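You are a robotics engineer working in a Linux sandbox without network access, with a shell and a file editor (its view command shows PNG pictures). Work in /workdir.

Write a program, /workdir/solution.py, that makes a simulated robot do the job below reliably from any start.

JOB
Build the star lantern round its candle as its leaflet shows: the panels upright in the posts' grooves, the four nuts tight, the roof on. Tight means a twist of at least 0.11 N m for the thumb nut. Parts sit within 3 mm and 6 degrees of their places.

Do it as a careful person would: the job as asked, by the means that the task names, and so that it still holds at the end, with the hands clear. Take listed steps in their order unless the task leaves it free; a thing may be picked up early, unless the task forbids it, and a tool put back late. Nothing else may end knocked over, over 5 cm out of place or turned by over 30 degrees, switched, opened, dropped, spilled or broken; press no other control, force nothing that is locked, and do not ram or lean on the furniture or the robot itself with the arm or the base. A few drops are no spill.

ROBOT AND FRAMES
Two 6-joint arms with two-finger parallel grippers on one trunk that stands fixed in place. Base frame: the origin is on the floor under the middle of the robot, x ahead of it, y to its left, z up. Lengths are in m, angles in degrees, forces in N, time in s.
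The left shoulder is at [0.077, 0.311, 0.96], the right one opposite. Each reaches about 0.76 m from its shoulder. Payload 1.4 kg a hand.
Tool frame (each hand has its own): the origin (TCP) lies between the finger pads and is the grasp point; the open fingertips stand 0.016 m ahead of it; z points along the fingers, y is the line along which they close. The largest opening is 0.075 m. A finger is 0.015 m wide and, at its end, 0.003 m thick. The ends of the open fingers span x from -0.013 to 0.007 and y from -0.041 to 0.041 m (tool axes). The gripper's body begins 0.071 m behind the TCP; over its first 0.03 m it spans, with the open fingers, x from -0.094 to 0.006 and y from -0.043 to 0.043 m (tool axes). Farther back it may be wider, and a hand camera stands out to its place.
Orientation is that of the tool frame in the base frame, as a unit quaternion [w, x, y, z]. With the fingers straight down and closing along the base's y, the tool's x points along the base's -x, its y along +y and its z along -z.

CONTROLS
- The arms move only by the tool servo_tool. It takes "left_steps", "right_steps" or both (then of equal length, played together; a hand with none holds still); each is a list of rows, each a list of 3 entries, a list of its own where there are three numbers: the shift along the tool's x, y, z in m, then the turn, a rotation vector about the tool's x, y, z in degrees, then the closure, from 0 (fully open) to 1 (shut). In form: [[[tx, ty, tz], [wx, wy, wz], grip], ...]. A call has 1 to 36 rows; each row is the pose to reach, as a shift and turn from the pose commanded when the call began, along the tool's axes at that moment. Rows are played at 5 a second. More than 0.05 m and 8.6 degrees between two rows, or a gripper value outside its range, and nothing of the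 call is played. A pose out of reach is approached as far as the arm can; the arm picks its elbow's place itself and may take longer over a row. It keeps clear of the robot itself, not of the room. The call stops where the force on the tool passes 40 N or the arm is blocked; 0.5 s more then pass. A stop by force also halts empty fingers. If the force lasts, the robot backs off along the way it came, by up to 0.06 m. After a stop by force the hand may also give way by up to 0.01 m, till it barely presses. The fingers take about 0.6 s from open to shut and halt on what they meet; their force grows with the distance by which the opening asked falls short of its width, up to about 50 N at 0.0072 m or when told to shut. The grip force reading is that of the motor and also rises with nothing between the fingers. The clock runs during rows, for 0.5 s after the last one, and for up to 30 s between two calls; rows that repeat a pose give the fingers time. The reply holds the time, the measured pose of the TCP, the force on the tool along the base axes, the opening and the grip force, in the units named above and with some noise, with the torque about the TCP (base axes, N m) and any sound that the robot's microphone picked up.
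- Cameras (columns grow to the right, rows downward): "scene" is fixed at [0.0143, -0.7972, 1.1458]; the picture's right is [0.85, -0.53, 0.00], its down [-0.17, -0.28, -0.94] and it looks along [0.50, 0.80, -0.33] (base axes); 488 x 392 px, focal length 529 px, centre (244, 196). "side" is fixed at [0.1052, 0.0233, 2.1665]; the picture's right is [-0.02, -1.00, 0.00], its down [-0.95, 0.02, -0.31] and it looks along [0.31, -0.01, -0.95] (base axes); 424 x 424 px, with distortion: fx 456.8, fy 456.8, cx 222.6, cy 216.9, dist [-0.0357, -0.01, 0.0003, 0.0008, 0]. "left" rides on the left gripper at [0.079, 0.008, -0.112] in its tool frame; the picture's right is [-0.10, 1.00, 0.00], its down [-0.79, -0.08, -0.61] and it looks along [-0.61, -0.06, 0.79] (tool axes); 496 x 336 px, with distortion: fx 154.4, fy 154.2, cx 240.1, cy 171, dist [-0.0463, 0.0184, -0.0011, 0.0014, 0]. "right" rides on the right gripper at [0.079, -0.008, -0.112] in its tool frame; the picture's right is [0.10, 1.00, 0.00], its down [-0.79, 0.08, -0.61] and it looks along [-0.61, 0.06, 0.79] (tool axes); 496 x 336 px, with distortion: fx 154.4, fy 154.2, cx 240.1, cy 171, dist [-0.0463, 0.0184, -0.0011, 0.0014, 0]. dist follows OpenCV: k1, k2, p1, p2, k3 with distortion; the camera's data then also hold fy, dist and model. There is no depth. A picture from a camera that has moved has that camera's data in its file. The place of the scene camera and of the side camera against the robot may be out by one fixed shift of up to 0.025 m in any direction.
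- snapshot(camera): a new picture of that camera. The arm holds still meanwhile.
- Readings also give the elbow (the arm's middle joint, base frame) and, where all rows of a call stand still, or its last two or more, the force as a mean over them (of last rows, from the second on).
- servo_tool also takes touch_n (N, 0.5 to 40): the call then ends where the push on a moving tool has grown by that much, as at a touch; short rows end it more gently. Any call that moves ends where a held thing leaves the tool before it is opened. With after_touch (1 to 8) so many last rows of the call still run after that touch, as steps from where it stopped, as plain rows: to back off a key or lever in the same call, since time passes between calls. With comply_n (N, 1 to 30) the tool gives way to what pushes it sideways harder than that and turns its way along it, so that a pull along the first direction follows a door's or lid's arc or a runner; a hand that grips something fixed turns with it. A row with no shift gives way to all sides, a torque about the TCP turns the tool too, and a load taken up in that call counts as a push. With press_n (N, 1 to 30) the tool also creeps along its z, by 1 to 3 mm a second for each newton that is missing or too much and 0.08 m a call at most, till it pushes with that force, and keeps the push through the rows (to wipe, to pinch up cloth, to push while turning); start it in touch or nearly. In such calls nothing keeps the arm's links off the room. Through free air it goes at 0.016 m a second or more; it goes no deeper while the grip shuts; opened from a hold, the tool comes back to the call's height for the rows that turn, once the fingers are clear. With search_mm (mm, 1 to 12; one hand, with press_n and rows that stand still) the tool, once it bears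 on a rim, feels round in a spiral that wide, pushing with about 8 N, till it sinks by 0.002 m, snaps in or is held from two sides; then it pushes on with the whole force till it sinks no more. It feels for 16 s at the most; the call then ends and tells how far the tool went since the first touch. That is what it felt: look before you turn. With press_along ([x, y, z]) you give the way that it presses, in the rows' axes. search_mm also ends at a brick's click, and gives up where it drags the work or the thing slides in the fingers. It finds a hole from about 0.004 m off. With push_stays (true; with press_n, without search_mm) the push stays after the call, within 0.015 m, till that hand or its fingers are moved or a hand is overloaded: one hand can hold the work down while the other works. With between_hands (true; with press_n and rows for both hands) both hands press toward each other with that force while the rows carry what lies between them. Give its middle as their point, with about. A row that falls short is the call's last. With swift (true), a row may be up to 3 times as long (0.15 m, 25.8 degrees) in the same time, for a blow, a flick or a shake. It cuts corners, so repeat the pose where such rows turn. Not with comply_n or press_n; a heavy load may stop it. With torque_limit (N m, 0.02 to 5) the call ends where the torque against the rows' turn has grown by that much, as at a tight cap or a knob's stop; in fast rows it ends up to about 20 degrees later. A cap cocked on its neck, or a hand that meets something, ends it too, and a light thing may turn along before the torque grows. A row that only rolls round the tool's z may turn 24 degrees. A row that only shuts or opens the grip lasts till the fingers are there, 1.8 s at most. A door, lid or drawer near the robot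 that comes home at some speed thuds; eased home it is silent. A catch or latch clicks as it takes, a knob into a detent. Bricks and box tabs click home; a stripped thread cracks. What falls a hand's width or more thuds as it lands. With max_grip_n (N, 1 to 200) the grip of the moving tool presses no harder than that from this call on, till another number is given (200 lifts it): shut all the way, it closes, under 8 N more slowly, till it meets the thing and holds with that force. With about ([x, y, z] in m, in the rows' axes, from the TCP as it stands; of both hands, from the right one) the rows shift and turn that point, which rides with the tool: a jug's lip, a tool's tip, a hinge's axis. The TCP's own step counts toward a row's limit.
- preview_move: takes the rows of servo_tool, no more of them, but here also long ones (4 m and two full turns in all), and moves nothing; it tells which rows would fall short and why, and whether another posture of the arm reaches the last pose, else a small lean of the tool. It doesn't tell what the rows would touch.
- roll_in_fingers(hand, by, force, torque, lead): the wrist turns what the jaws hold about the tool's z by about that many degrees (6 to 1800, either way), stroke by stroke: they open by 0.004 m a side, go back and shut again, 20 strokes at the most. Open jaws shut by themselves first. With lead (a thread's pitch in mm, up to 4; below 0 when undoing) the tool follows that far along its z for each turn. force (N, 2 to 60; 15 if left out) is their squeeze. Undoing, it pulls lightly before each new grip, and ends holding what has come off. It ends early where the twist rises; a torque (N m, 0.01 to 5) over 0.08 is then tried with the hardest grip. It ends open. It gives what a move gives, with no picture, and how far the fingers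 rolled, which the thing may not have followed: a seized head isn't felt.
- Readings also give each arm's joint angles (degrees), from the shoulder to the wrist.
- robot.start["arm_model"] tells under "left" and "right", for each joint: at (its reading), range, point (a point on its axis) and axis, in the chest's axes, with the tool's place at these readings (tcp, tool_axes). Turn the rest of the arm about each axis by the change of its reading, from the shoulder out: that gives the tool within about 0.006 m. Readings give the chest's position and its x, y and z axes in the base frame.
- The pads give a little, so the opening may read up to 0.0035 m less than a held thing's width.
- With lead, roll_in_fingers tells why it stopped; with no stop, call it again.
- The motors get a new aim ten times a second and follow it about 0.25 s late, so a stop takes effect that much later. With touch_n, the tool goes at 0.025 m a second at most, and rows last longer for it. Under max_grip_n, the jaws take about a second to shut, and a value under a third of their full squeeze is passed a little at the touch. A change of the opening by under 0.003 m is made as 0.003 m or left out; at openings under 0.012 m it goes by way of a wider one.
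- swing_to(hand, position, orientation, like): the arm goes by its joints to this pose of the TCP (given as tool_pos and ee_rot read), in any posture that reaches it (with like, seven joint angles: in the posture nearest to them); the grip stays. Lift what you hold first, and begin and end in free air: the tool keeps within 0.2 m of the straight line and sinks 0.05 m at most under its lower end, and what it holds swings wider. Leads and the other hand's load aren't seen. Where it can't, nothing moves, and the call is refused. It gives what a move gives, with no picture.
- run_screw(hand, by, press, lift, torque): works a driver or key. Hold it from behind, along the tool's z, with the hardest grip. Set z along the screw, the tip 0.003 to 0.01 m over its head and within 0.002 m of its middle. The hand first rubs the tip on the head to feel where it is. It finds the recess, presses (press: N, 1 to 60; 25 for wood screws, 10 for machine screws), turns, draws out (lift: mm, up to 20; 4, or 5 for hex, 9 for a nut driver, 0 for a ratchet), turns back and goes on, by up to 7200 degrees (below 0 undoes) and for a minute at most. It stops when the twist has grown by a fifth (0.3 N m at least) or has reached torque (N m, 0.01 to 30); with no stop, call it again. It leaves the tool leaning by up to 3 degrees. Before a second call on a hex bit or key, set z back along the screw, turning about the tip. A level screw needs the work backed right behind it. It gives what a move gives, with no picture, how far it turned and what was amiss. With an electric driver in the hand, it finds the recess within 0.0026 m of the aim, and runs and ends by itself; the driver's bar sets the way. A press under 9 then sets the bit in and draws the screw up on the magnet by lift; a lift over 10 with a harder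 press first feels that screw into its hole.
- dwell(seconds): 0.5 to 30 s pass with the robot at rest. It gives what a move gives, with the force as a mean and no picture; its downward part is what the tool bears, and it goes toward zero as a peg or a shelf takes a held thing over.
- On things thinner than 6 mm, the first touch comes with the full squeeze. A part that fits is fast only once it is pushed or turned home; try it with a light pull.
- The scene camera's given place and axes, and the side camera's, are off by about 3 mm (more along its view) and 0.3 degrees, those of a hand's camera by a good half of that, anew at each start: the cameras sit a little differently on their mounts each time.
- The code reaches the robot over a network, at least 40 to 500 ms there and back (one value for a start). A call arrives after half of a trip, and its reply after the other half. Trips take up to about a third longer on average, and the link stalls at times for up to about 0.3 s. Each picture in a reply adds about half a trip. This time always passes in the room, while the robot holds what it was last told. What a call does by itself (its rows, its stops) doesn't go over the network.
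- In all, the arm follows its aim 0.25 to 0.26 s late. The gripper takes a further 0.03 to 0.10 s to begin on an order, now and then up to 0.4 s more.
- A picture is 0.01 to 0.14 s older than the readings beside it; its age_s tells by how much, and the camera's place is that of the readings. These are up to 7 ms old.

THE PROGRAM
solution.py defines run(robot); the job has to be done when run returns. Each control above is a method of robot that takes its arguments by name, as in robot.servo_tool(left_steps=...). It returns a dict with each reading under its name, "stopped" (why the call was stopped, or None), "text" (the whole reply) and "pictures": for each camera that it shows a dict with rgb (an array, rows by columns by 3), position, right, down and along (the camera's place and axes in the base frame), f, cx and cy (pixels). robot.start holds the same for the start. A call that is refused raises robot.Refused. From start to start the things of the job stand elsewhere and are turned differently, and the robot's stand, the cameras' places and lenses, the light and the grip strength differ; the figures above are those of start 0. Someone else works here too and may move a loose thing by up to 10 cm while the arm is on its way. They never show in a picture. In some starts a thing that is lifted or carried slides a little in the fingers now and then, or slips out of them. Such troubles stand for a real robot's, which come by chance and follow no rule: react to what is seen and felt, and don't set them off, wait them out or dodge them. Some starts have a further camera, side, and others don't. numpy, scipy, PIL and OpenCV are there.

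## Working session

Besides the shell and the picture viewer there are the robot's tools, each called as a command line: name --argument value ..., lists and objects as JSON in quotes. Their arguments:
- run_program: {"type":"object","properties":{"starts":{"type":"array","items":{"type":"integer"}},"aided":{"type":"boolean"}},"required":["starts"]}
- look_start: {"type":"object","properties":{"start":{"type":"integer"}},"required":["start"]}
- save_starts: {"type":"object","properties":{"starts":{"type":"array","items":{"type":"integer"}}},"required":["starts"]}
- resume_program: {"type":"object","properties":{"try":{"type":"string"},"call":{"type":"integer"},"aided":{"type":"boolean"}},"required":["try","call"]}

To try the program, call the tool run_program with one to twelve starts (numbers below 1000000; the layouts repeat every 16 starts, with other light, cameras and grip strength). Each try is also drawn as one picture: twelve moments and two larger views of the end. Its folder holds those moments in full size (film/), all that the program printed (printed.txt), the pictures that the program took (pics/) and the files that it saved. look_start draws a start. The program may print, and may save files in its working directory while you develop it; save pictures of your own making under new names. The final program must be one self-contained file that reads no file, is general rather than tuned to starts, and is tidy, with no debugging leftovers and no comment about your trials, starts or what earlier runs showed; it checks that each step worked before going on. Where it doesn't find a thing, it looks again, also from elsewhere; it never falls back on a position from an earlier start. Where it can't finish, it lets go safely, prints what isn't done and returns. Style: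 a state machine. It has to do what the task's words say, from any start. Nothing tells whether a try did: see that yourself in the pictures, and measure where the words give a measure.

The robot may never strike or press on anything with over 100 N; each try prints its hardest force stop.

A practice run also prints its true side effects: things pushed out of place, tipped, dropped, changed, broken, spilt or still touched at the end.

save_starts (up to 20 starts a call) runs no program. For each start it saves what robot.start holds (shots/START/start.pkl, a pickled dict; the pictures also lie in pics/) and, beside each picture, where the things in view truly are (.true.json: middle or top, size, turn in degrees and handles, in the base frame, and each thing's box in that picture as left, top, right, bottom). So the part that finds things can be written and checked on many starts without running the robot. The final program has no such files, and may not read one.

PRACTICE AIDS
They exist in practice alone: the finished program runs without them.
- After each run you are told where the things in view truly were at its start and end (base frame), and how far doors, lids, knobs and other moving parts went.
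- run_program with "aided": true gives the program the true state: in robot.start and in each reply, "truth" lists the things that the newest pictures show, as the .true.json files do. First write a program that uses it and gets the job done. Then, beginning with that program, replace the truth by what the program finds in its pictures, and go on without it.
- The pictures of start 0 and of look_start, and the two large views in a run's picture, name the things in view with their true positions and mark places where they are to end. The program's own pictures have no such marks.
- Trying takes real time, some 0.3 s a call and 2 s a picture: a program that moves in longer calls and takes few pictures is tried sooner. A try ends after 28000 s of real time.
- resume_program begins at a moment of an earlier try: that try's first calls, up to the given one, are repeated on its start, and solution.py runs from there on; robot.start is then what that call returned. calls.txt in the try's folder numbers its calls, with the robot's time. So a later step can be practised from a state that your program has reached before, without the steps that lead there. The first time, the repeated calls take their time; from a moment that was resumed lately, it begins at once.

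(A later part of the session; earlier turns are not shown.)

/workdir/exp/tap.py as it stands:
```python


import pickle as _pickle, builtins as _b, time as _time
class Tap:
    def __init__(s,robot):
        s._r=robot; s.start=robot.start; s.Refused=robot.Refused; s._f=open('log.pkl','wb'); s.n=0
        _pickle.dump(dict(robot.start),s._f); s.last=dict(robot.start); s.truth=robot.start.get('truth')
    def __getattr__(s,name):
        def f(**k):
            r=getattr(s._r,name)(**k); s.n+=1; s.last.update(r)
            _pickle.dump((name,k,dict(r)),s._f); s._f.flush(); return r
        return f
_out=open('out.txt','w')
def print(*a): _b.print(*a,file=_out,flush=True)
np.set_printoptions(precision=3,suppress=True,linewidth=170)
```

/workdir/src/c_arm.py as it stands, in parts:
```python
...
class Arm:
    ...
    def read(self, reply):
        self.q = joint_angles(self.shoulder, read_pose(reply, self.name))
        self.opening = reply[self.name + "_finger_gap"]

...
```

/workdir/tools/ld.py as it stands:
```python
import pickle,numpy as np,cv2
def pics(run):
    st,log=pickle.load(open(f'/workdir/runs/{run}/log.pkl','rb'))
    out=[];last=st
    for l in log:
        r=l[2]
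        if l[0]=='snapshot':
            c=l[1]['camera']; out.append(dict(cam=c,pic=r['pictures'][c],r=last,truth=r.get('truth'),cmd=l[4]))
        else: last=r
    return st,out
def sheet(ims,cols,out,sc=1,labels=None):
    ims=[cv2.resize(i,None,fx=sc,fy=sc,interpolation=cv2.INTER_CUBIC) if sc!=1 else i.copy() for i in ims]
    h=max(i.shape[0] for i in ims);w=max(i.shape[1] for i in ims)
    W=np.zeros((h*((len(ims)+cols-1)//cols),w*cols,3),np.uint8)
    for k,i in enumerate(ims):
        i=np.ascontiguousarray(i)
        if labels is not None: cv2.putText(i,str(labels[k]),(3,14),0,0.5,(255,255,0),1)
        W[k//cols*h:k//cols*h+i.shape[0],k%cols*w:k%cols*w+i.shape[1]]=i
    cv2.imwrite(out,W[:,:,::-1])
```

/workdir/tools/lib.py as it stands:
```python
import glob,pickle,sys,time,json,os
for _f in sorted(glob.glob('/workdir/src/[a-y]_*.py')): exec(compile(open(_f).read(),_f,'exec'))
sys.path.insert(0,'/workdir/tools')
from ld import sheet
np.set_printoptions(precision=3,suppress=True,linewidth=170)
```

run_program --starts '[16,17,34,19,20,21,22,23,24,25,26,27]' --aided true

```text
start 16: the program ran to its end; ended at 70 s after 36 calls; force stops 0; side effects: none; picture: runs/006_start16/film.png
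truly, at the start (base frame, m): lantern base middle [0.569, -0.149, 0.807], turned -121.0 degrees; candle cup middle [0.43, -0.051, 0.757], turned -159.0 degrees; battery candle middle [0.412, 0.316, 0.769], turned -164.0 degrees; grooved post middle [0.515, 0.16, 0.791], turned -90.0 degrees; star panel middle [0.514, 0.27, 0.793], turned -90.0 degrees; grooved post middle [0.515, 0.1, 0.791], turned 0.0 degrees; star panel middle [0.556, 0.27, 0.793], turned -90.0 degrees; grooved post middle [0.59, 0.16, 0.791], turned -90.0 degrees; star panel middle [0.598, 0.27, 0.793], turned -90.0 degrees; grooved post middle [0.59, 0.1, 0.791], turned -180.0 degrees; star panel middle [0.64, 0.27, 0.793], turned -90.0 degrees; top frame middle [0.605, -0.32, 0.762], turned -90.0 degrees; lantern roof middle [0.43, -0.422, 0.769], turned -155.0 degrees; thumb nut middle [0.44, -0.296, 0.757], turned 120.0 degrees; thumb nut middle [0.46, -0.118, 0.757], turned -100.0 degrees; thumb nut middle [0.459, 0.073, 0.757], turned 152.0 degrees
truly, at the end (base frame, m): lantern base middle [0.569, -0.149, 0.807], turned -121.0 degrees; candle cup middle [0.43, -0.051, 0.757], turned -159.0 degrees; battery candle middle [0.412, 0.316, 0.769], turned -164.0 degrees; grooved post middle [0.515, 0.16, 0.791], turned -90.0 degrees; star panel middle [0.514, 0.27, 0.793], turned -90.0 degrees; grooved post middle [0.515, 0.1, 0.791], turned 0.0 degrees; star panel middle [0.556, 0.27, 0.793], turned -90.0 degrees; grooved post middle [0.59, 0.16, 0.791], turned -90.0 degrees; star panel middle [0.598, 0.27, 0.793], turned -90.0 degrees; grooved post middle [0.59, 0.1, 0.791], turned -180.0 degrees; star panel middle [0.64, 0.27, 0.793], turned -90.0 degrees; top frame middle [0.605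, -0.32, 0.762], turned -90.0 degrees; lantern roof middle [0.43, -0.422, 0.769], turned -155.0 degrees; thumb nut middle [0.44, -0.296, 0.757], turned 120.0 degrees; thumb nut middle [0.46, -0.118, 0.757], turned -100.0 degrees; thumb nut middle [0.459, 0.073, 0.757], turned 152.0 degrees

start 17: the program ran to its end; ended at 71 s after 36 calls; force stops 0; side effects: none; picture: runs/006_start17/film.png
truly, at the start (base frame, m): lantern base middle [0.569, 0.148, 0.807], turned -107.0 degrees; candle cup middle [0.43, 0.345, 0.757], turned -149.0 degrees; battery candle middle [0.353, 0.424, 0.769], turned -132.0 degrees; grooved post middle [0.514, 0.323, 0.791], turned -88.0 degrees; star panel middle [0.51, 0.433, 0.793], turned -88.0 degrees; grooved post middle [0.516, 0.263, 0.791], turned 2.0 degrees; star panel middle [0.552, 0.434, 0.793], turned -88.0 degrees; grooved post middle [0.589, 0.325, 0.791], turned -88.0 degrees; star panel middle [0.594, 0.435, 0.793], turned -88.0 degrees; grooved post middle [0.591, 0.265, 0.791], turned -178.0 degrees; star panel middle [0.636, 0.436, 0.793], turned -88.0 degrees; top frame middle [0.618, -0.154, 0.762], turned -88.0 degrees; lantern roof middle [0.419, -0.206, 0.771], turned 177.0 degrees; thumb nut middle [0.429, 0.239, 0.757], turned -2.0 degrees; thumb nut middle [0.509, 0.046, 0.757], turned 55.0 degrees; thumb nut middle [0.372, 0.289, 0.757], turned -92.0 degrees
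truly, at the end (base frame, m): lantern base middle [0.569, 0.148, 0.807], turned -107.0 degrees; candle cup middle [0.43, 0.345, 0.757], turned -149.0 degrees; battery candle middle [0.353, 0.424, 0.769], turned -132.0 degrees; grooved post middle [0.514, 0.323, 0.791], turned -88.0 degrees; star panel middle [0.51, 0.433, 0.793], turned -88.0 degrees; grooved post middle [0.516, 0.263, 0.791], turned 2.0 degrees; star panel middle [0.552, 0.434, 0.793], turned -88.0 degrees; grooved post middle [0.589, 0.325, 0.791], turned -88.0 degrees; star panel middle [0.594, 0.435, 0.793], turned -88.0 degrees; grooved post middle [0.591, 0.265, 0.791], turned -178.0 degrees; star panel middle [0.636, 0.436, 0.793], turned -88.0 degrees; top frame middle [0.618, -0.154, 0.762], turned -88.0 degrees; lantern roof middle [0.419, -0.206, 0.771], turned 177.0 degrees; thumb nut middle [0.429, 0.239, 0.757], turned -2.0 degrees; thumb nut middle [0.509, 0.046, 0.757], turned 55.0 degrees; thumb nut middle [0.372, 0.289, 0.757], turned -92.0 degrees

start 34: the program ran to its end; ended at 73 s after 36 calls; force stops 0; side effects: none; picture: runs/006_start34/film.png
truly, at the start (base frame, m): lantern base middle [0.505, 0.02, 0.807], turned -90.0 degrees; candle cup middle [0.326, 0.25, 0.757], turned -21.0 degrees; battery candle middle [0.615, 0.444, 0.756], turned 9.0 degrees; grooved post middle [0.465, 0.21, 0.791], turned -90.0 degrees; star panel middle [0.464, 0.32, 0.793], turned -90.0 degrees; grooved post middle [0.465, 0.15, 0.791], turned 0.0 degrees; star panel middle [0.506, 0.32, 0.793], turned -90.0 degrees; grooved post middle [0.54, 0.21, 0.791], turned -90.0 degrees; star panel middle [0.548, 0.32, 0.793], turned -90.0 degrees; grooved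 post middle [0.54, 0.15, 0.791], turned -180.0 degrees; star panel middle [0.59, 0.32, 0.793], turned -90.0 degrees; top frame middle [0.555, -0.27, 0.762], turned -90.0 degrees; lantern roof middle [0.424, -0.239, 0.771], turned 10.0 degrees; thumb nut middle [0.325, 0.122, 0.757], turned -109.0 degrees; thumb nut middle [0.438, -0.31, 0.757], turned 167.0 degrees; thumb nut middle [0.46, -0.075, 0.757], turned 167.0 degrees
truly, at the end (base frame, m): lantern base middle [0.505, 0.02, 0.807], turned -90.0 degrees; candle cup middle [0.326, 0.25, 0.757], turned -21.0 degrees; battery candle middle [0.615, 0.444, 0.756], turned 9.0 degrees; grooved post middle [0.465, 0.21, 0.791], turned -90.0 degrees; star panel middle [0.464, 0.32, 0.793], turned -90.0 degrees; grooved post middle [0.465, 0.15, 0.791], turned 0.0 degrees; star panel middle [0.506, 0.32, 0.793], turned -90.0 degrees; grooved post middle [0.54, 0.21, 0.791], turned -90.0 degrees; star panel middle [0.548, 0.32, 0.793], turned -90.0 degrees; grooved post middle [0.54, 0.15, 0.791], turned -180.0 degrees; star panel middle [0.59, 0.32, 0.793], turned -90.0 degrees; top frame middle [0.555, -0.27, 0.762], turned -90.0 degrees; lantern roof middle [0.424, -0.239, 0.771], turned 10.0 degrees; thumb nut middle [0.325, 0.122, 0.757], turned -109.0 degrees; thumb nut middle [0.438, -0.31, 0.757], turned 167.0 degrees; thumb nut middle [0.46, -0.075, 0.757], turned 167.0 degrees

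start 19: the program ran to its end; ended at 68 s after 36 calls; force stops 0; side effects: none; picture: runs/006_start19/film.png
truly, at the start (base frame, m): lantern base middle [0.522, 0.017, 0.807], turned -17.0 degrees; candle cup middle [0.299, 0.091, 0.755], turned -144.0 degrees; battery candle middle [0.393, 0.315, 0.769], turned 117.0 degrees; grooved post middle [0.464, 0.177, 0.791], turned -89.0 degrees; star panel middle [0.461, 0.287, 0.793], turned -89.0 degrees; grooved post middle [0.465, 0.117, 0.791], turned 1.0 degrees; star panel middle [0.503, 0.287, 0.793], turned -89.0 degrees; grooved post middle [0.539, 0.178, 0.791], turned -89.0 degrees; star panel middle [0.545, 0.288, 0.793], turned -89.0 degrees; grooved post middle [0.54, 0.118, 0.791], turned -179.0 degrees; star panel middle [0.587, 0.289, 0.793], turned -89.0 degrees; top frame middle [0.563, -0.302, 0.762], turned -89.0 degrees; lantern roof middle [0.329, -0.203, 0.771], turned 108.0 degrees; thumb nut middle [0.335, -0.317, 0.757], turned 55.0 degrees; thumb nut middle [0.471, -0.131, 0.757], turned -86.0 degrees; thumb nut middle [0.468, -0.215, 0.757], turned 101.0 degrees
truly, at the end (base frame, m): lantern base middle [0.522, 0.017, 0.807], turned -17.0 degrees; candle cup middle [0.299, 0.091, 0.755], turned -144.0 degrees; battery candle middle [0.393, 0.315, 0.769], turned 117.0 degrees; grooved post middle [0.464, 0.177, 0.791], turned -89.0 degrees; star panel middle [0.461, 0.287, 0.793], turned -89.0 degrees; grooved post middle [0.465, 0.117, 0.791], turned 1.0 degrees; star panel middle [0.503, 0.287, 0.793], turned -89.0 degrees; grooved post middle [0.539, 0.178, 0.791], turned -89.0 degrees; star panel middle [0.545, 0.288, 0.793], turned -89.0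 degrees; grooved post middle [0.54, 0.118, 0.791], turned -179.0 degrees; star panel middle [0.587, 0.289, 0.793], turned -89.0 degrees; top frame middle [0.563, -0.302, 0.762], turned -89.0 degrees; lantern roof middle [0.329, -0.203, 0.771], turned 108.0 degrees; thumb nut middle [0.335, -0.317, 0.757], turned 55.0 degrees; thumb nut middle [0.471, -0.131, 0.757], turned -86.0 degrees; thumb nut middle [0.468, -0.215, 0.757], turned 101.0 degrees

start 20: the program ran to its end; ended at 69 s after 36 calls; force stops 0; side effects: none; picture: runs/006_start20/film.png
truly, at the start (base frame, m): lantern base middle [0.475, 0.14, 0.807], turned 151.0 degrees; candle cup middle [0.45, -0.07, 0.757], turned -8.0 degrees; battery candle middle [0.363, 0.113, 0.769], turned 91.0 degrees; grooved post middle [0.512, 0.313, 0.791], turned -90.0 degrees; star panel middle [0.511, 0.423, 0.793], turned -90.0 degrees; grooved post middle [0.512, 0.253, 0.791], turned 0.0 degrees; star panel middle [0.553, 0.423, 0.793], turned -90.0 degrees; grooved post middle [0.587, 0.313, 0.791], turned -90.0 degrees; star panel middle [0.595, 0.423, 0.793], turned -90.0 degrees; grooved post middle [0.587, 0.253, 0.791], turned 180.0 degrees; star panel middle [0.637, 0.423, 0.793], turned -90.0 degrees; top frame middle [0.601, -0.167, 0.762], turned -90.0 degrees; lantern roof middle [0.411, -0.238, 0.771], turned -88.0 degrees; thumb nut middle [0.414, -0.143, 0.757], turned 160.0 degrees; thumb nut middle [0.525, 0.007, 0.757], turned -149.0 degrees; thumb nut middle [0.564, 0.02, 0.757], turned 47.0 degrees
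truly, at the end (base frame, m): lantern base middle [0.475, 0.14, 0.807], turned 151.0 degrees; candle cup middle [0.45, -0.07, 0.757], turned -8.0 degrees; battery candle middle [0.363, 0.113, 0.769], turned 91.0 degrees; grooved post middle [0.512, 0.313, 0.791], turned -90.0 degrees; star panel middle [0.511, 0.423, 0.793], turned -90.0 degrees; grooved post middle [0.512, 0.253, 0.791], turned 0.0 degrees; star panel middle [0.553, 0.423, 0.793], turned -90.0 degrees; grooved post middle [0.587, 0.313, 0.791], turned -90.0 degrees; star panel middle [0.595, 0.423, 0.793], turned -90.0 degrees; grooved post middle [0.587, 0.253, 0.791], turned 180.0 degrees; star panel middle [0.637, 0.423, 0.793], turned -90.0 degrees; top frame middle [0.601, -0.167, 0.762], turned -90.0 degrees; lantern roof middle [0.411, -0.238, 0.771], turned -88.0 degrees; thumb nut middle [0.414, -0.143, 0.757], turned 160.0 degrees; thumb nut middle [0.525, 0.007, 0.757], turned -149.0 degrees; thumb nut middle [0.564, 0.02, 0.757], turned 47.0 degrees

start 21: the program ran to its end; ended at 78 s after 36 calls; force stops 0; side effects: none; picture: runs/006_start21/film.png
truly, at the start (base frame, m): lantern base middle [0.526, 0.139, 0.807], turned -142.0 degrees; candle cup middle [0.365, 0.05, 0.757], turned -27.0 degrees; battery candle middle [0.401, 0.133, 0.769], turned 63.0 degrees; grooved post middle [0.515, 0.31, 0.791], turned -90.0 degrees; star panel middle [0.514, 0.42, 0.793], turned -90.0 degrees; grooved post middle [0.515, 0.25, 0.791], turned 0.0 degrees; star panel middle [0.556, 0.42, 0.793], turned -90.0 degrees; grooved post middle [0.59, 0.31, 0.791], turned -90.0 degrees; star panel middle [0.598, 0.42, 0.793], turned -90.0 degrees; grooved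 post middle [0.59, 0.25, 0.791], turned -180.0 degrees; star panel middle [0.64, 0.42, 0.793], turned -90.0 degrees; top frame middle [0.605, -0.17, 0.762], turned -90.0 degrees; lantern roof middle [0.381, -0.195, 0.771], turned 75.0 degrees; thumb nut middle [0.463, 0.319, 0.757], turned -124.0 degrees; thumb nut middle [0.343, 0.143, 0.751], turned -126.0 degrees; thumb nut middle [0.505, -0.122, 0.757], turned -153.0 degrees
truly, at the end (base frame, m): lantern base middle [0.526, 0.139, 0.807], turned -142.0 degrees; candle cup middle [0.365, 0.05, 0.757], turned -27.0 degrees; battery candle middle [0.401, 0.133, 0.769], turned 63.0 degrees; grooved post middle [0.515, 0.31, 0.791], turned -90.0 degrees; star panel middle [0.514, 0.42, 0.793], turned -90.0 degrees; grooved post middle [0.515, 0.25, 0.791], turned 0.0 degrees; star panel middle [0.556, 0.42, 0.793], turned -90.0 degrees; grooved post middle [0.59, 0.31, 0.791], turned -90.0 degrees; star panel middle [0.598, 0.42, 0.793], turned -90.0 degrees; grooved post middle [0.59, 0.25, 0.791], turned -180.0 degrees; star panel middle [0.64, 0.42, 0.793], turned -90.0 degrees; top frame middle [0.605, -0.17, 0.762], turned -90.0 degrees; lantern roof middle [0.381, -0.195, 0.771], turned 75.0 degrees; thumb nut middle [0.463, 0.319, 0.757], turned -124.0 degrees; thumb nut middle [0.343, 0.143, 0.751], turned -126.0 degrees; thumb nut middle [0.505, -0.122, 0.757], turned -153.0 degrees

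start 22: the program ran to its end; ended at 68 s after 36 calls; force stops 0; side effects: none; picture: runs/006_start22/film.png
truly, at the start (base frame, m): lantern base middle [0.58, 0.039, 0.807], turned -169.0 degrees; candle cup middle [0.39, 0.339, 0.757], turned -138.0 degrees; battery candle middle [0.394, 0.119, 0.769], turned -48.0 degrees; grooved post middle [0.515, 0.21, 0.791], turned -90.0 degrees; star panel middle [0.514, 0.32, 0.793], turned -90.0 degrees; grooved post middle [0.515, 0.15, 0.791], turned 0.0 degrees; star panel middle [0.556, 0.32, 0.793], turned -90.0 degrees; grooved post middle [0.59, 0.21, 0.791], turned -90.0 degrees; star panel middle [0.598, 0.32, 0.793], turned -90.0 degrees; grooved post middle [0.59, 0.15, 0.791], turned -180.0 degrees; star panel middle [0.64, 0.32, 0.793], turned -90.0 degrees; top frame middle [0.605, -0.27, 0.762], turned -90.0 degrees; lantern roof middle [0.451, -0.232, 0.771], turned 33.0 degrees; thumb nut middle [0.431, -0.336, 0.757], turned 117.0 degrees; thumb nut middle [0.338, -0.105, 0.748], turned 176.0 degrees; thumb nut middle [0.435, -0.058, 0.757], turned 45.0 degrees
truly, at the end (base frame, m): lantern base middle [0.58, 0.039, 0.807], turned -169.0 degrees; candle cup middle [0.39, 0.339, 0.757], turned -138.0 degrees; battery candle middle [0.394, 0.119, 0.769], turned -48.0 degrees; grooved post middle [0.515, 0.21, 0.791], turned -90.0 degrees; star panel middle [0.514, 0.32, 0.793], turned -90.0 degrees; grooved post middle [0.515, 0.15, 0.791], turned 0.0 degrees; star panel middle [0.556, 0.32, 0.793], turned -90.0 degrees; grooved post middle [0.59, 0.21, 0.791], turned -90.0 degrees; star panel middle [0.598, 0.32, 0.793], turned -90.0 degrees; grooved post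 middle [0.59, 0.15, 0.791], turned -180.0 degrees; star panel middle [0.64, 0.32, 0.793], turned -90.0 degrees; top frame middle [0.605, -0.27, 0.762], turned -90.0 degrees; lantern roof middle [0.451, -0.232, 0.771], turned 33.0 degrees; thumb nut middle [0.431, -0.336, 0.757], turned 117.0 degrees; thumb nut middle [0.338, -0.105, 0.748], turned 176.0 degrees; thumb nut middle [0.435, -0.058, 0.757], turned 45.0 degrees

start 23: the program ran to its end; ended at 71 s after 36 calls; force stops 0; side effects: none; picture: runs/006_start23/film.png
truly, at the start (base frame, m): lantern base middle [0.529, 0.013, 0.807], turned 154.0 degrees; candle cup middle [0.412, 0.388, 0.757], turned -145.0 degrees; battery candle middle [0.379, 0.152, 0.769], turned -154.0 degrees; grooved post middle [0.474, 0.246, 0.791], turned -91.0 degrees; star panel middle [0.476, 0.356, 0.793], turned -91.0 degrees; grooved post middle [0.473, 0.186, 0.791], turned -1.0 degrees; star panel middle [0.518, 0.355, 0.793], turned -91.0 degrees; grooved post middle [0.549, 0.244, 0.791], turned -91.0 degrees; star panel middle [0.56, 0.354, 0.793], turned -91.0 degrees; grooved post middle [0.548, 0.184, 0.791], turned 179.0 degrees; star panel middle [0.602, 0.353, 0.793], turned -91.0 degrees; top frame middle [0.553, -0.236, 0.762], turned -91.0 degrees; lantern roof middle [0.35, -0.256, 0.771], turned 51.0 degrees; thumb nut middle [0.363, 0.043, 0.757], turned -114.0 degrees; thumb nut middle [0.347, -0.058, 0.757], turned 122.0 degrees; thumb nut middle [0.463, -0.266, 0.757], turned 29.0 degrees
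truly, at the end (base frame, m): lantern base middle [0.529, 0.013, 0.807], turned 154.0 degrees; candle cup middle [0.412, 0.388, 0.757], turned -145.0 degrees; battery candle middle [0.379, 0.152, 0.769], turned -154.0 degrees; grooved post middle [0.474, 0.246, 0.791], turned -91.0 degrees; star panel middle [0.476, 0.356, 0.793], turned -91.0 degrees; grooved post middle [0.473, 0.186, 0.791], turned -1.0 degrees; star panel middle [0.518, 0.355, 0.793], turned -91.0 degrees; grooved post middle [0.549, 0.244, 0.791], turned -91.0 degrees; star panel middle [0.56, 0.354, 0.793], turned -91.0 degrees; grooved post middle [0.548, 0.184, 0.791], turned 179.0 degrees; star panel middle [0.602, 0.353, 0.793], turned -91.0 degrees; top frame middle [0.553, -0.236, 0.762], turned -91.0 degrees; lantern roof middle [0.35, -0.256, 0.771], turned 51.0 degrees; thumb nut middle [0.363, 0.043, 0.757], turned -114.0 degrees; thumb nut middle [0.347, -0.058, 0.757], turned 122.0 degrees; thumb nut middle [0.463, -0.266, 0.757], turned 29.0 degrees

start 24: the program ran to its end; ended at 78 s after 36 calls; force stops 0; side effects: none; picture: runs/006_start24/film.png
truly, at the start (base frame, m): lantern base middle [0.517, -0.112, 0.807], turned 146.0 degrees; candle cup middle [0.411, 0.253, 0.756], turned 21.0 degrees; battery candle middle [0.299, -0.203, 0.769], turned 55.0 degrees; grooved post middle [0.456, 0.058, 0.791], turned -90.0 degrees; star panel middle [0.455, 0.168, 0.793], turned -90.0 degrees; grooved post middle [0.456, -0.002, 0.791], turned 0.0 degrees; star panel middle [0.497, 0.168, 0.793], turned -90.0 degrees; grooved post middle [0.531, 0.058, 0.791], turned -90.0 degrees; star panel middle [0.539, 0.168, 0.793], turned -90.0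 degrees; grooved post middle [0.531, -0.002, 0.791], turned -180.0 degrees; star panel middle [0.581, 0.169, 0.793], turned -90.0 degrees; top frame middle [0.547, -0.422, 0.762], turned -90.0 degrees; lantern roof middle [0.31, -0.468, 0.771], turned 2.0 degrees; thumb nut middle [0.33, -0.076, 0.757], turned 100.0 degrees; thumb nut middle [0.314, -0.311, 0.757], turned -134.0 degrees; thumb nut middle [0.386, -0.347, 0.757], turned -116.0 degrees
truly, at the end (base frame, m): lantern base middle [0.517, -0.112, 0.807], turned 146.0 degrees; candle cup middle [0.411, 0.253, 0.756], turned 21.0 degrees; battery candle middle [0.299, -0.203, 0.769], turned 55.0 degrees; grooved post middle [0.456, 0.058, 0.791], turned -90.0 degrees; star panel middle [0.455, 0.168, 0.793], turned -90.0 degrees; grooved post middle [0.456, -0.002, 0.791], turned 0.0 degrees; star panel middle [0.497, 0.168, 0.793], turned -90.0 degrees; grooved post middle [0.531, 0.058, 0.791], turned -90.0 degrees; star panel middle [0.539, 0.168, 0.793], turned -90.0 degrees; grooved post middle [0.531, -0.002, 0.791], turned -180.0 degrees; star panel middle [0.581, 0.169, 0.793], turned -90.0 degrees; top frame middle [0.547, -0.422, 0.762], turned -90.0 degrees; lantern roof middle [0.31, -0.468, 0.771], turned 2.0 degrees; thumb nut middle [0.33, -0.076, 0.757], turned 100.0 degrees; thumb nut middle [0.314, -0.311, 0.757], turned -134.0 degrees; thumb nut middle [0.386, -0.347, 0.757], turned -116.0 degrees

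start 25: the program ran to its end; ended at 75 s after 36 calls; force stops 0; side effects: none; picture: runs/006_start25/film.png
truly, at the start (base frame, m): lantern base middle [0.498, -0.019, 0.807], turned 95.0 degrees; candle cup middle [0.385, -0.02, 0.757], turned -132.0 degrees; battery candle middle [0.438, 0.251, 0.769], turned 114.0 degrees; grooved post middle [0.514, 0.154, 0.791], turned -91.0 degrees; star panel middle [0.515, 0.264, 0.793], turned -91.0 degrees; grooved post middle [0.513, 0.094, 0.791], turned -1.0 degrees; star panel middle [0.557, 0.263, 0.793], turned -91.0 degrees; grooved post middle [0.589, 0.153, 0.791], turned -91.0 degrees; star panel middle [0.599, 0.263, 0.793], turned -91.0 degrees; grooved post middle [0.588, 0.093, 0.791], turned 179.0 degrees; star panel middle [0.641, 0.262, 0.793], turned -91.0 degrees; top frame middle [0.594, -0.327, 0.762], turned -91.0 degrees; lantern roof middle [0.538, -0.2, 0.771], turned -101.0 degrees; thumb nut middle [0.386, -0.326, 0.757], turned -59.0 degrees; thumb nut middle [0.453, -0.156, 0.757], turned 114.0 degrees; thumb nut middle [0.553, 0.091, 0.757], turned -18.0 degrees
truly, at the end (base frame, m): lantern base middle [0.498, -0.019, 0.807], turned 95.0 degrees; candle cup middle [0.385, -0.02, 0.757], turned -132.0 degrees; battery candle middle [0.438, 0.251, 0.769], turned 114.0 degrees; grooved post middle [0.514, 0.154, 0.791], turned -91.0 degrees; star panel middle [0.515, 0.264, 0.793], turned -91.0 degrees; grooved post middle [0.513, 0.094, 0.791], turned -1.0 degrees; star panel middle [0.557, 0.263, 0.793], turned -91.0 degrees; grooved post middle [0.589, 0.153, 0.791], turned -91.0 degrees; star panel middle [0.599, 0.263, 0.793], turned -91.0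 degrees; grooved post middle [0.588, 0.093, 0.791], turned 179.0 degrees; star panel middle [0.641, 0.262, 0.793], turned -91.0 degrees; top frame middle [0.594, -0.327, 0.762], turned -91.0 degrees; lantern roof middle [0.538, -0.2, 0.771], turned -101.0 degrees; thumb nut middle [0.386, -0.326, 0.757], turned -59.0 degrees; thumb nut middle [0.453, -0.156, 0.757], turned 114.0 degrees; thumb nut middle [0.553, 0.091, 0.757], turned -18.0 degrees

start 26: the program ran to its end; ended at 77 s after 36 calls; force stops 0; side effects: none; picture: runs/006_start26/film.png
truly, at the start (base frame, m): lantern base middle [0.527, 0.039, 0.807], turned -112.0 degrees; candle cup middle [0.377, 0.124, 0.757], turned 14.0 degrees; battery candle middle [0.46, 0.17, 0.769], turned 63.0 degrees; grooved post middle [0.506, 0.25, 0.791], turned -89.0 degrees; star panel middle [0.503, 0.359, 0.793], turned -89.0 degrees; grooved post middle [0.507, 0.19, 0.791], turned 1.0 degrees; star panel middle [0.545, 0.36, 0.793], turned -89.0 degrees; grooved post middle [0.581, 0.251, 0.791], turned -89.0 degrees; star panel middle [0.587, 0.361, 0.793], turned -89.0 degrees; grooved post middle [0.582, 0.191, 0.791], turned -179.0 degrees; star panel middle [0.629, 0.362, 0.793], turned -89.0 degrees; top frame middle [0.605, -0.229, 0.762], turned -89.0 degrees; lantern roof middle [0.433, -0.194, 0.771], turned -14.0 degrees; thumb nut middle [0.368, -0.114, 0.757], turned 3.0 degrees; thumb nut middle [0.551, -0.315, 0.757], turned 147.0 degrees; thumb nut middle [0.521, -0.072, 0.757], turned 77.0 degrees
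truly, at the end (base frame, m): lantern base middle [0.527, 0.039, 0.807], turned -112.0 degrees; candle cup middle [0.377, 0.124, 0.757], turned 14.0 degrees; battery candle middle [0.46, 0.17, 0.769], turned 63.0 degrees; grooved post middle [0.506, 0.25, 0.791], turned -89.0 degrees; star panel middle [0.503, 0.359, 0.793], turned -89.0 degrees; grooved post middle [0.507, 0.19, 0.791], turned 1.0 degrees; star panel middle [0.545, 0.36, 0.793], turned -89.0 degrees; grooved post middle [0.581, 0.251, 0.791], turned -89.0 degrees; star panel middle [0.587, 0.361, 0.793], turned -89.0 degrees; grooved post middle [0.582, 0.191, 0.791], turned -179.0 degrees; star panel middle [0.629, 0.362, 0.793], turned -89.0 degrees; top frame middle [0.605, -0.229, 0.762], turned -89.0 degrees; lantern roof middle [0.433, -0.194, 0.771], turned -14.0 degrees; thumb nut middle [0.368, -0.114, 0.757], turned 3.0 degrees; thumb nut middle [0.551, -0.315, 0.757], turned 147.0 degrees; thumb nut middle [0.521, -0.072, 0.757], turned 77.0 degrees

start 27: the program ran to its end; ended at 72 s after 36 calls; force stops 0; side effects: none; picture: runs/006_start27/film.png
truly, at the start (base frame, m): lantern base middle [0.422, 0.205, 0.807], turned -4.0 degrees; candle cup middle [0.307, -0.001, 0.757], turned 33.0 degrees; battery candle middle [0.254, 0.115, 0.769], turned 35.0 degrees; grooved post middle [0.365, 0.36, 0.791], turned -90.0 degrees; star panel middle [0.364, 0.47, 0.793], turned -90.0 degrees; grooved post middle [0.365, 0.3, 0.791], turned 0.0 degrees; star panel middle [0.406, 0.47, 0.793], turned -90.0 degrees; grooved post middle [0.44, 0.36, 0.791], turned -90.0 degrees; star panel middle [0.448, 0.47, 0.793], turned -90.0 degrees; grooved post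 middle [0.44, 0.3, 0.791], turned -180.0 degrees; star panel middle [0.49, 0.47, 0.793], turned -90.0 degrees; top frame middle [0.455, -0.12, 0.762], turned -90.0 degrees; lantern roof middle [0.339, -0.186, 0.771], turned -120.0 degrees; thumb nut middle [0.186, -0.11, 0.748], turned 36.0 degrees; thumb nut middle [0.274, -0.102, 0.757], turned -86.0 degrees; thumb nut middle [0.384, 0.057, 0.757], turned -141.0 degrees
truly, at the end (base frame, m): lantern base middle [0.422, 0.205, 0.807], turned -4.0 degrees; candle cup middle [0.307, -0.001, 0.757], turned 33.0 degrees; battery candle middle [0.254, 0.115, 0.769], turned 35.0 degrees; grooved post middle [0.365, 0.36, 0.791], turned -90.0 degrees; star panel middle [0.364, 0.47, 0.793], turned -90.0 degrees; grooved post middle [0.365, 0.3, 0.791], turned 0.0 degrees; star panel middle [0.406, 0.47, 0.793], turned -90.0 degrees; grooved post middle [0.44, 0.36, 0.791], turned -90.0 degrees; star panel middle [0.448, 0.47, 0.793], turned -90.0 degrees; grooved post middle [0.44, 0.3, 0.791], turned -180.0 degrees; star panel middle [0.49, 0.47, 0.793], turned -90.0 degrees; top frame middle [0.455, -0.12, 0.762], turned -90.0 degrees; lantern roof middle [0.339, -0.186, 0.771], turned -120.0 degrees; thumb nut middle [0.186, -0.11, 0.748], turned 36.0 degrees; thumb nut middle [0.274, -0.102, 0.757], turned -86.0 degrees; thumb nut middle [0.384, 0.057, 0.757], turned -141.0 degrees
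```

```bash
cd /workdir && cat >> tools/lib.py <<'E'
def load(run):
    d=glob.glob(f'/workdir/runs/{run}')[0];f=open(d+'/log.pkl','rb');st=pickle.load(f);log=[]
    while True:
        try: log.append(pickle.load(f))
        except Exception: break
    return st,log
def shots(log): return [(k['camera'],r['pictures'][k['camera']]) for n,k,r in log if n=='snapshot']
E
python - <<'E'
exec(open('/workdir/tools/lib.py').read())
st,log=load('006_start16')
sheet([p['rgb'] for c,p in shots(log)[:16]],4,'view/a.png',1,list(range(16)))
E
```

```text
(no output)
```

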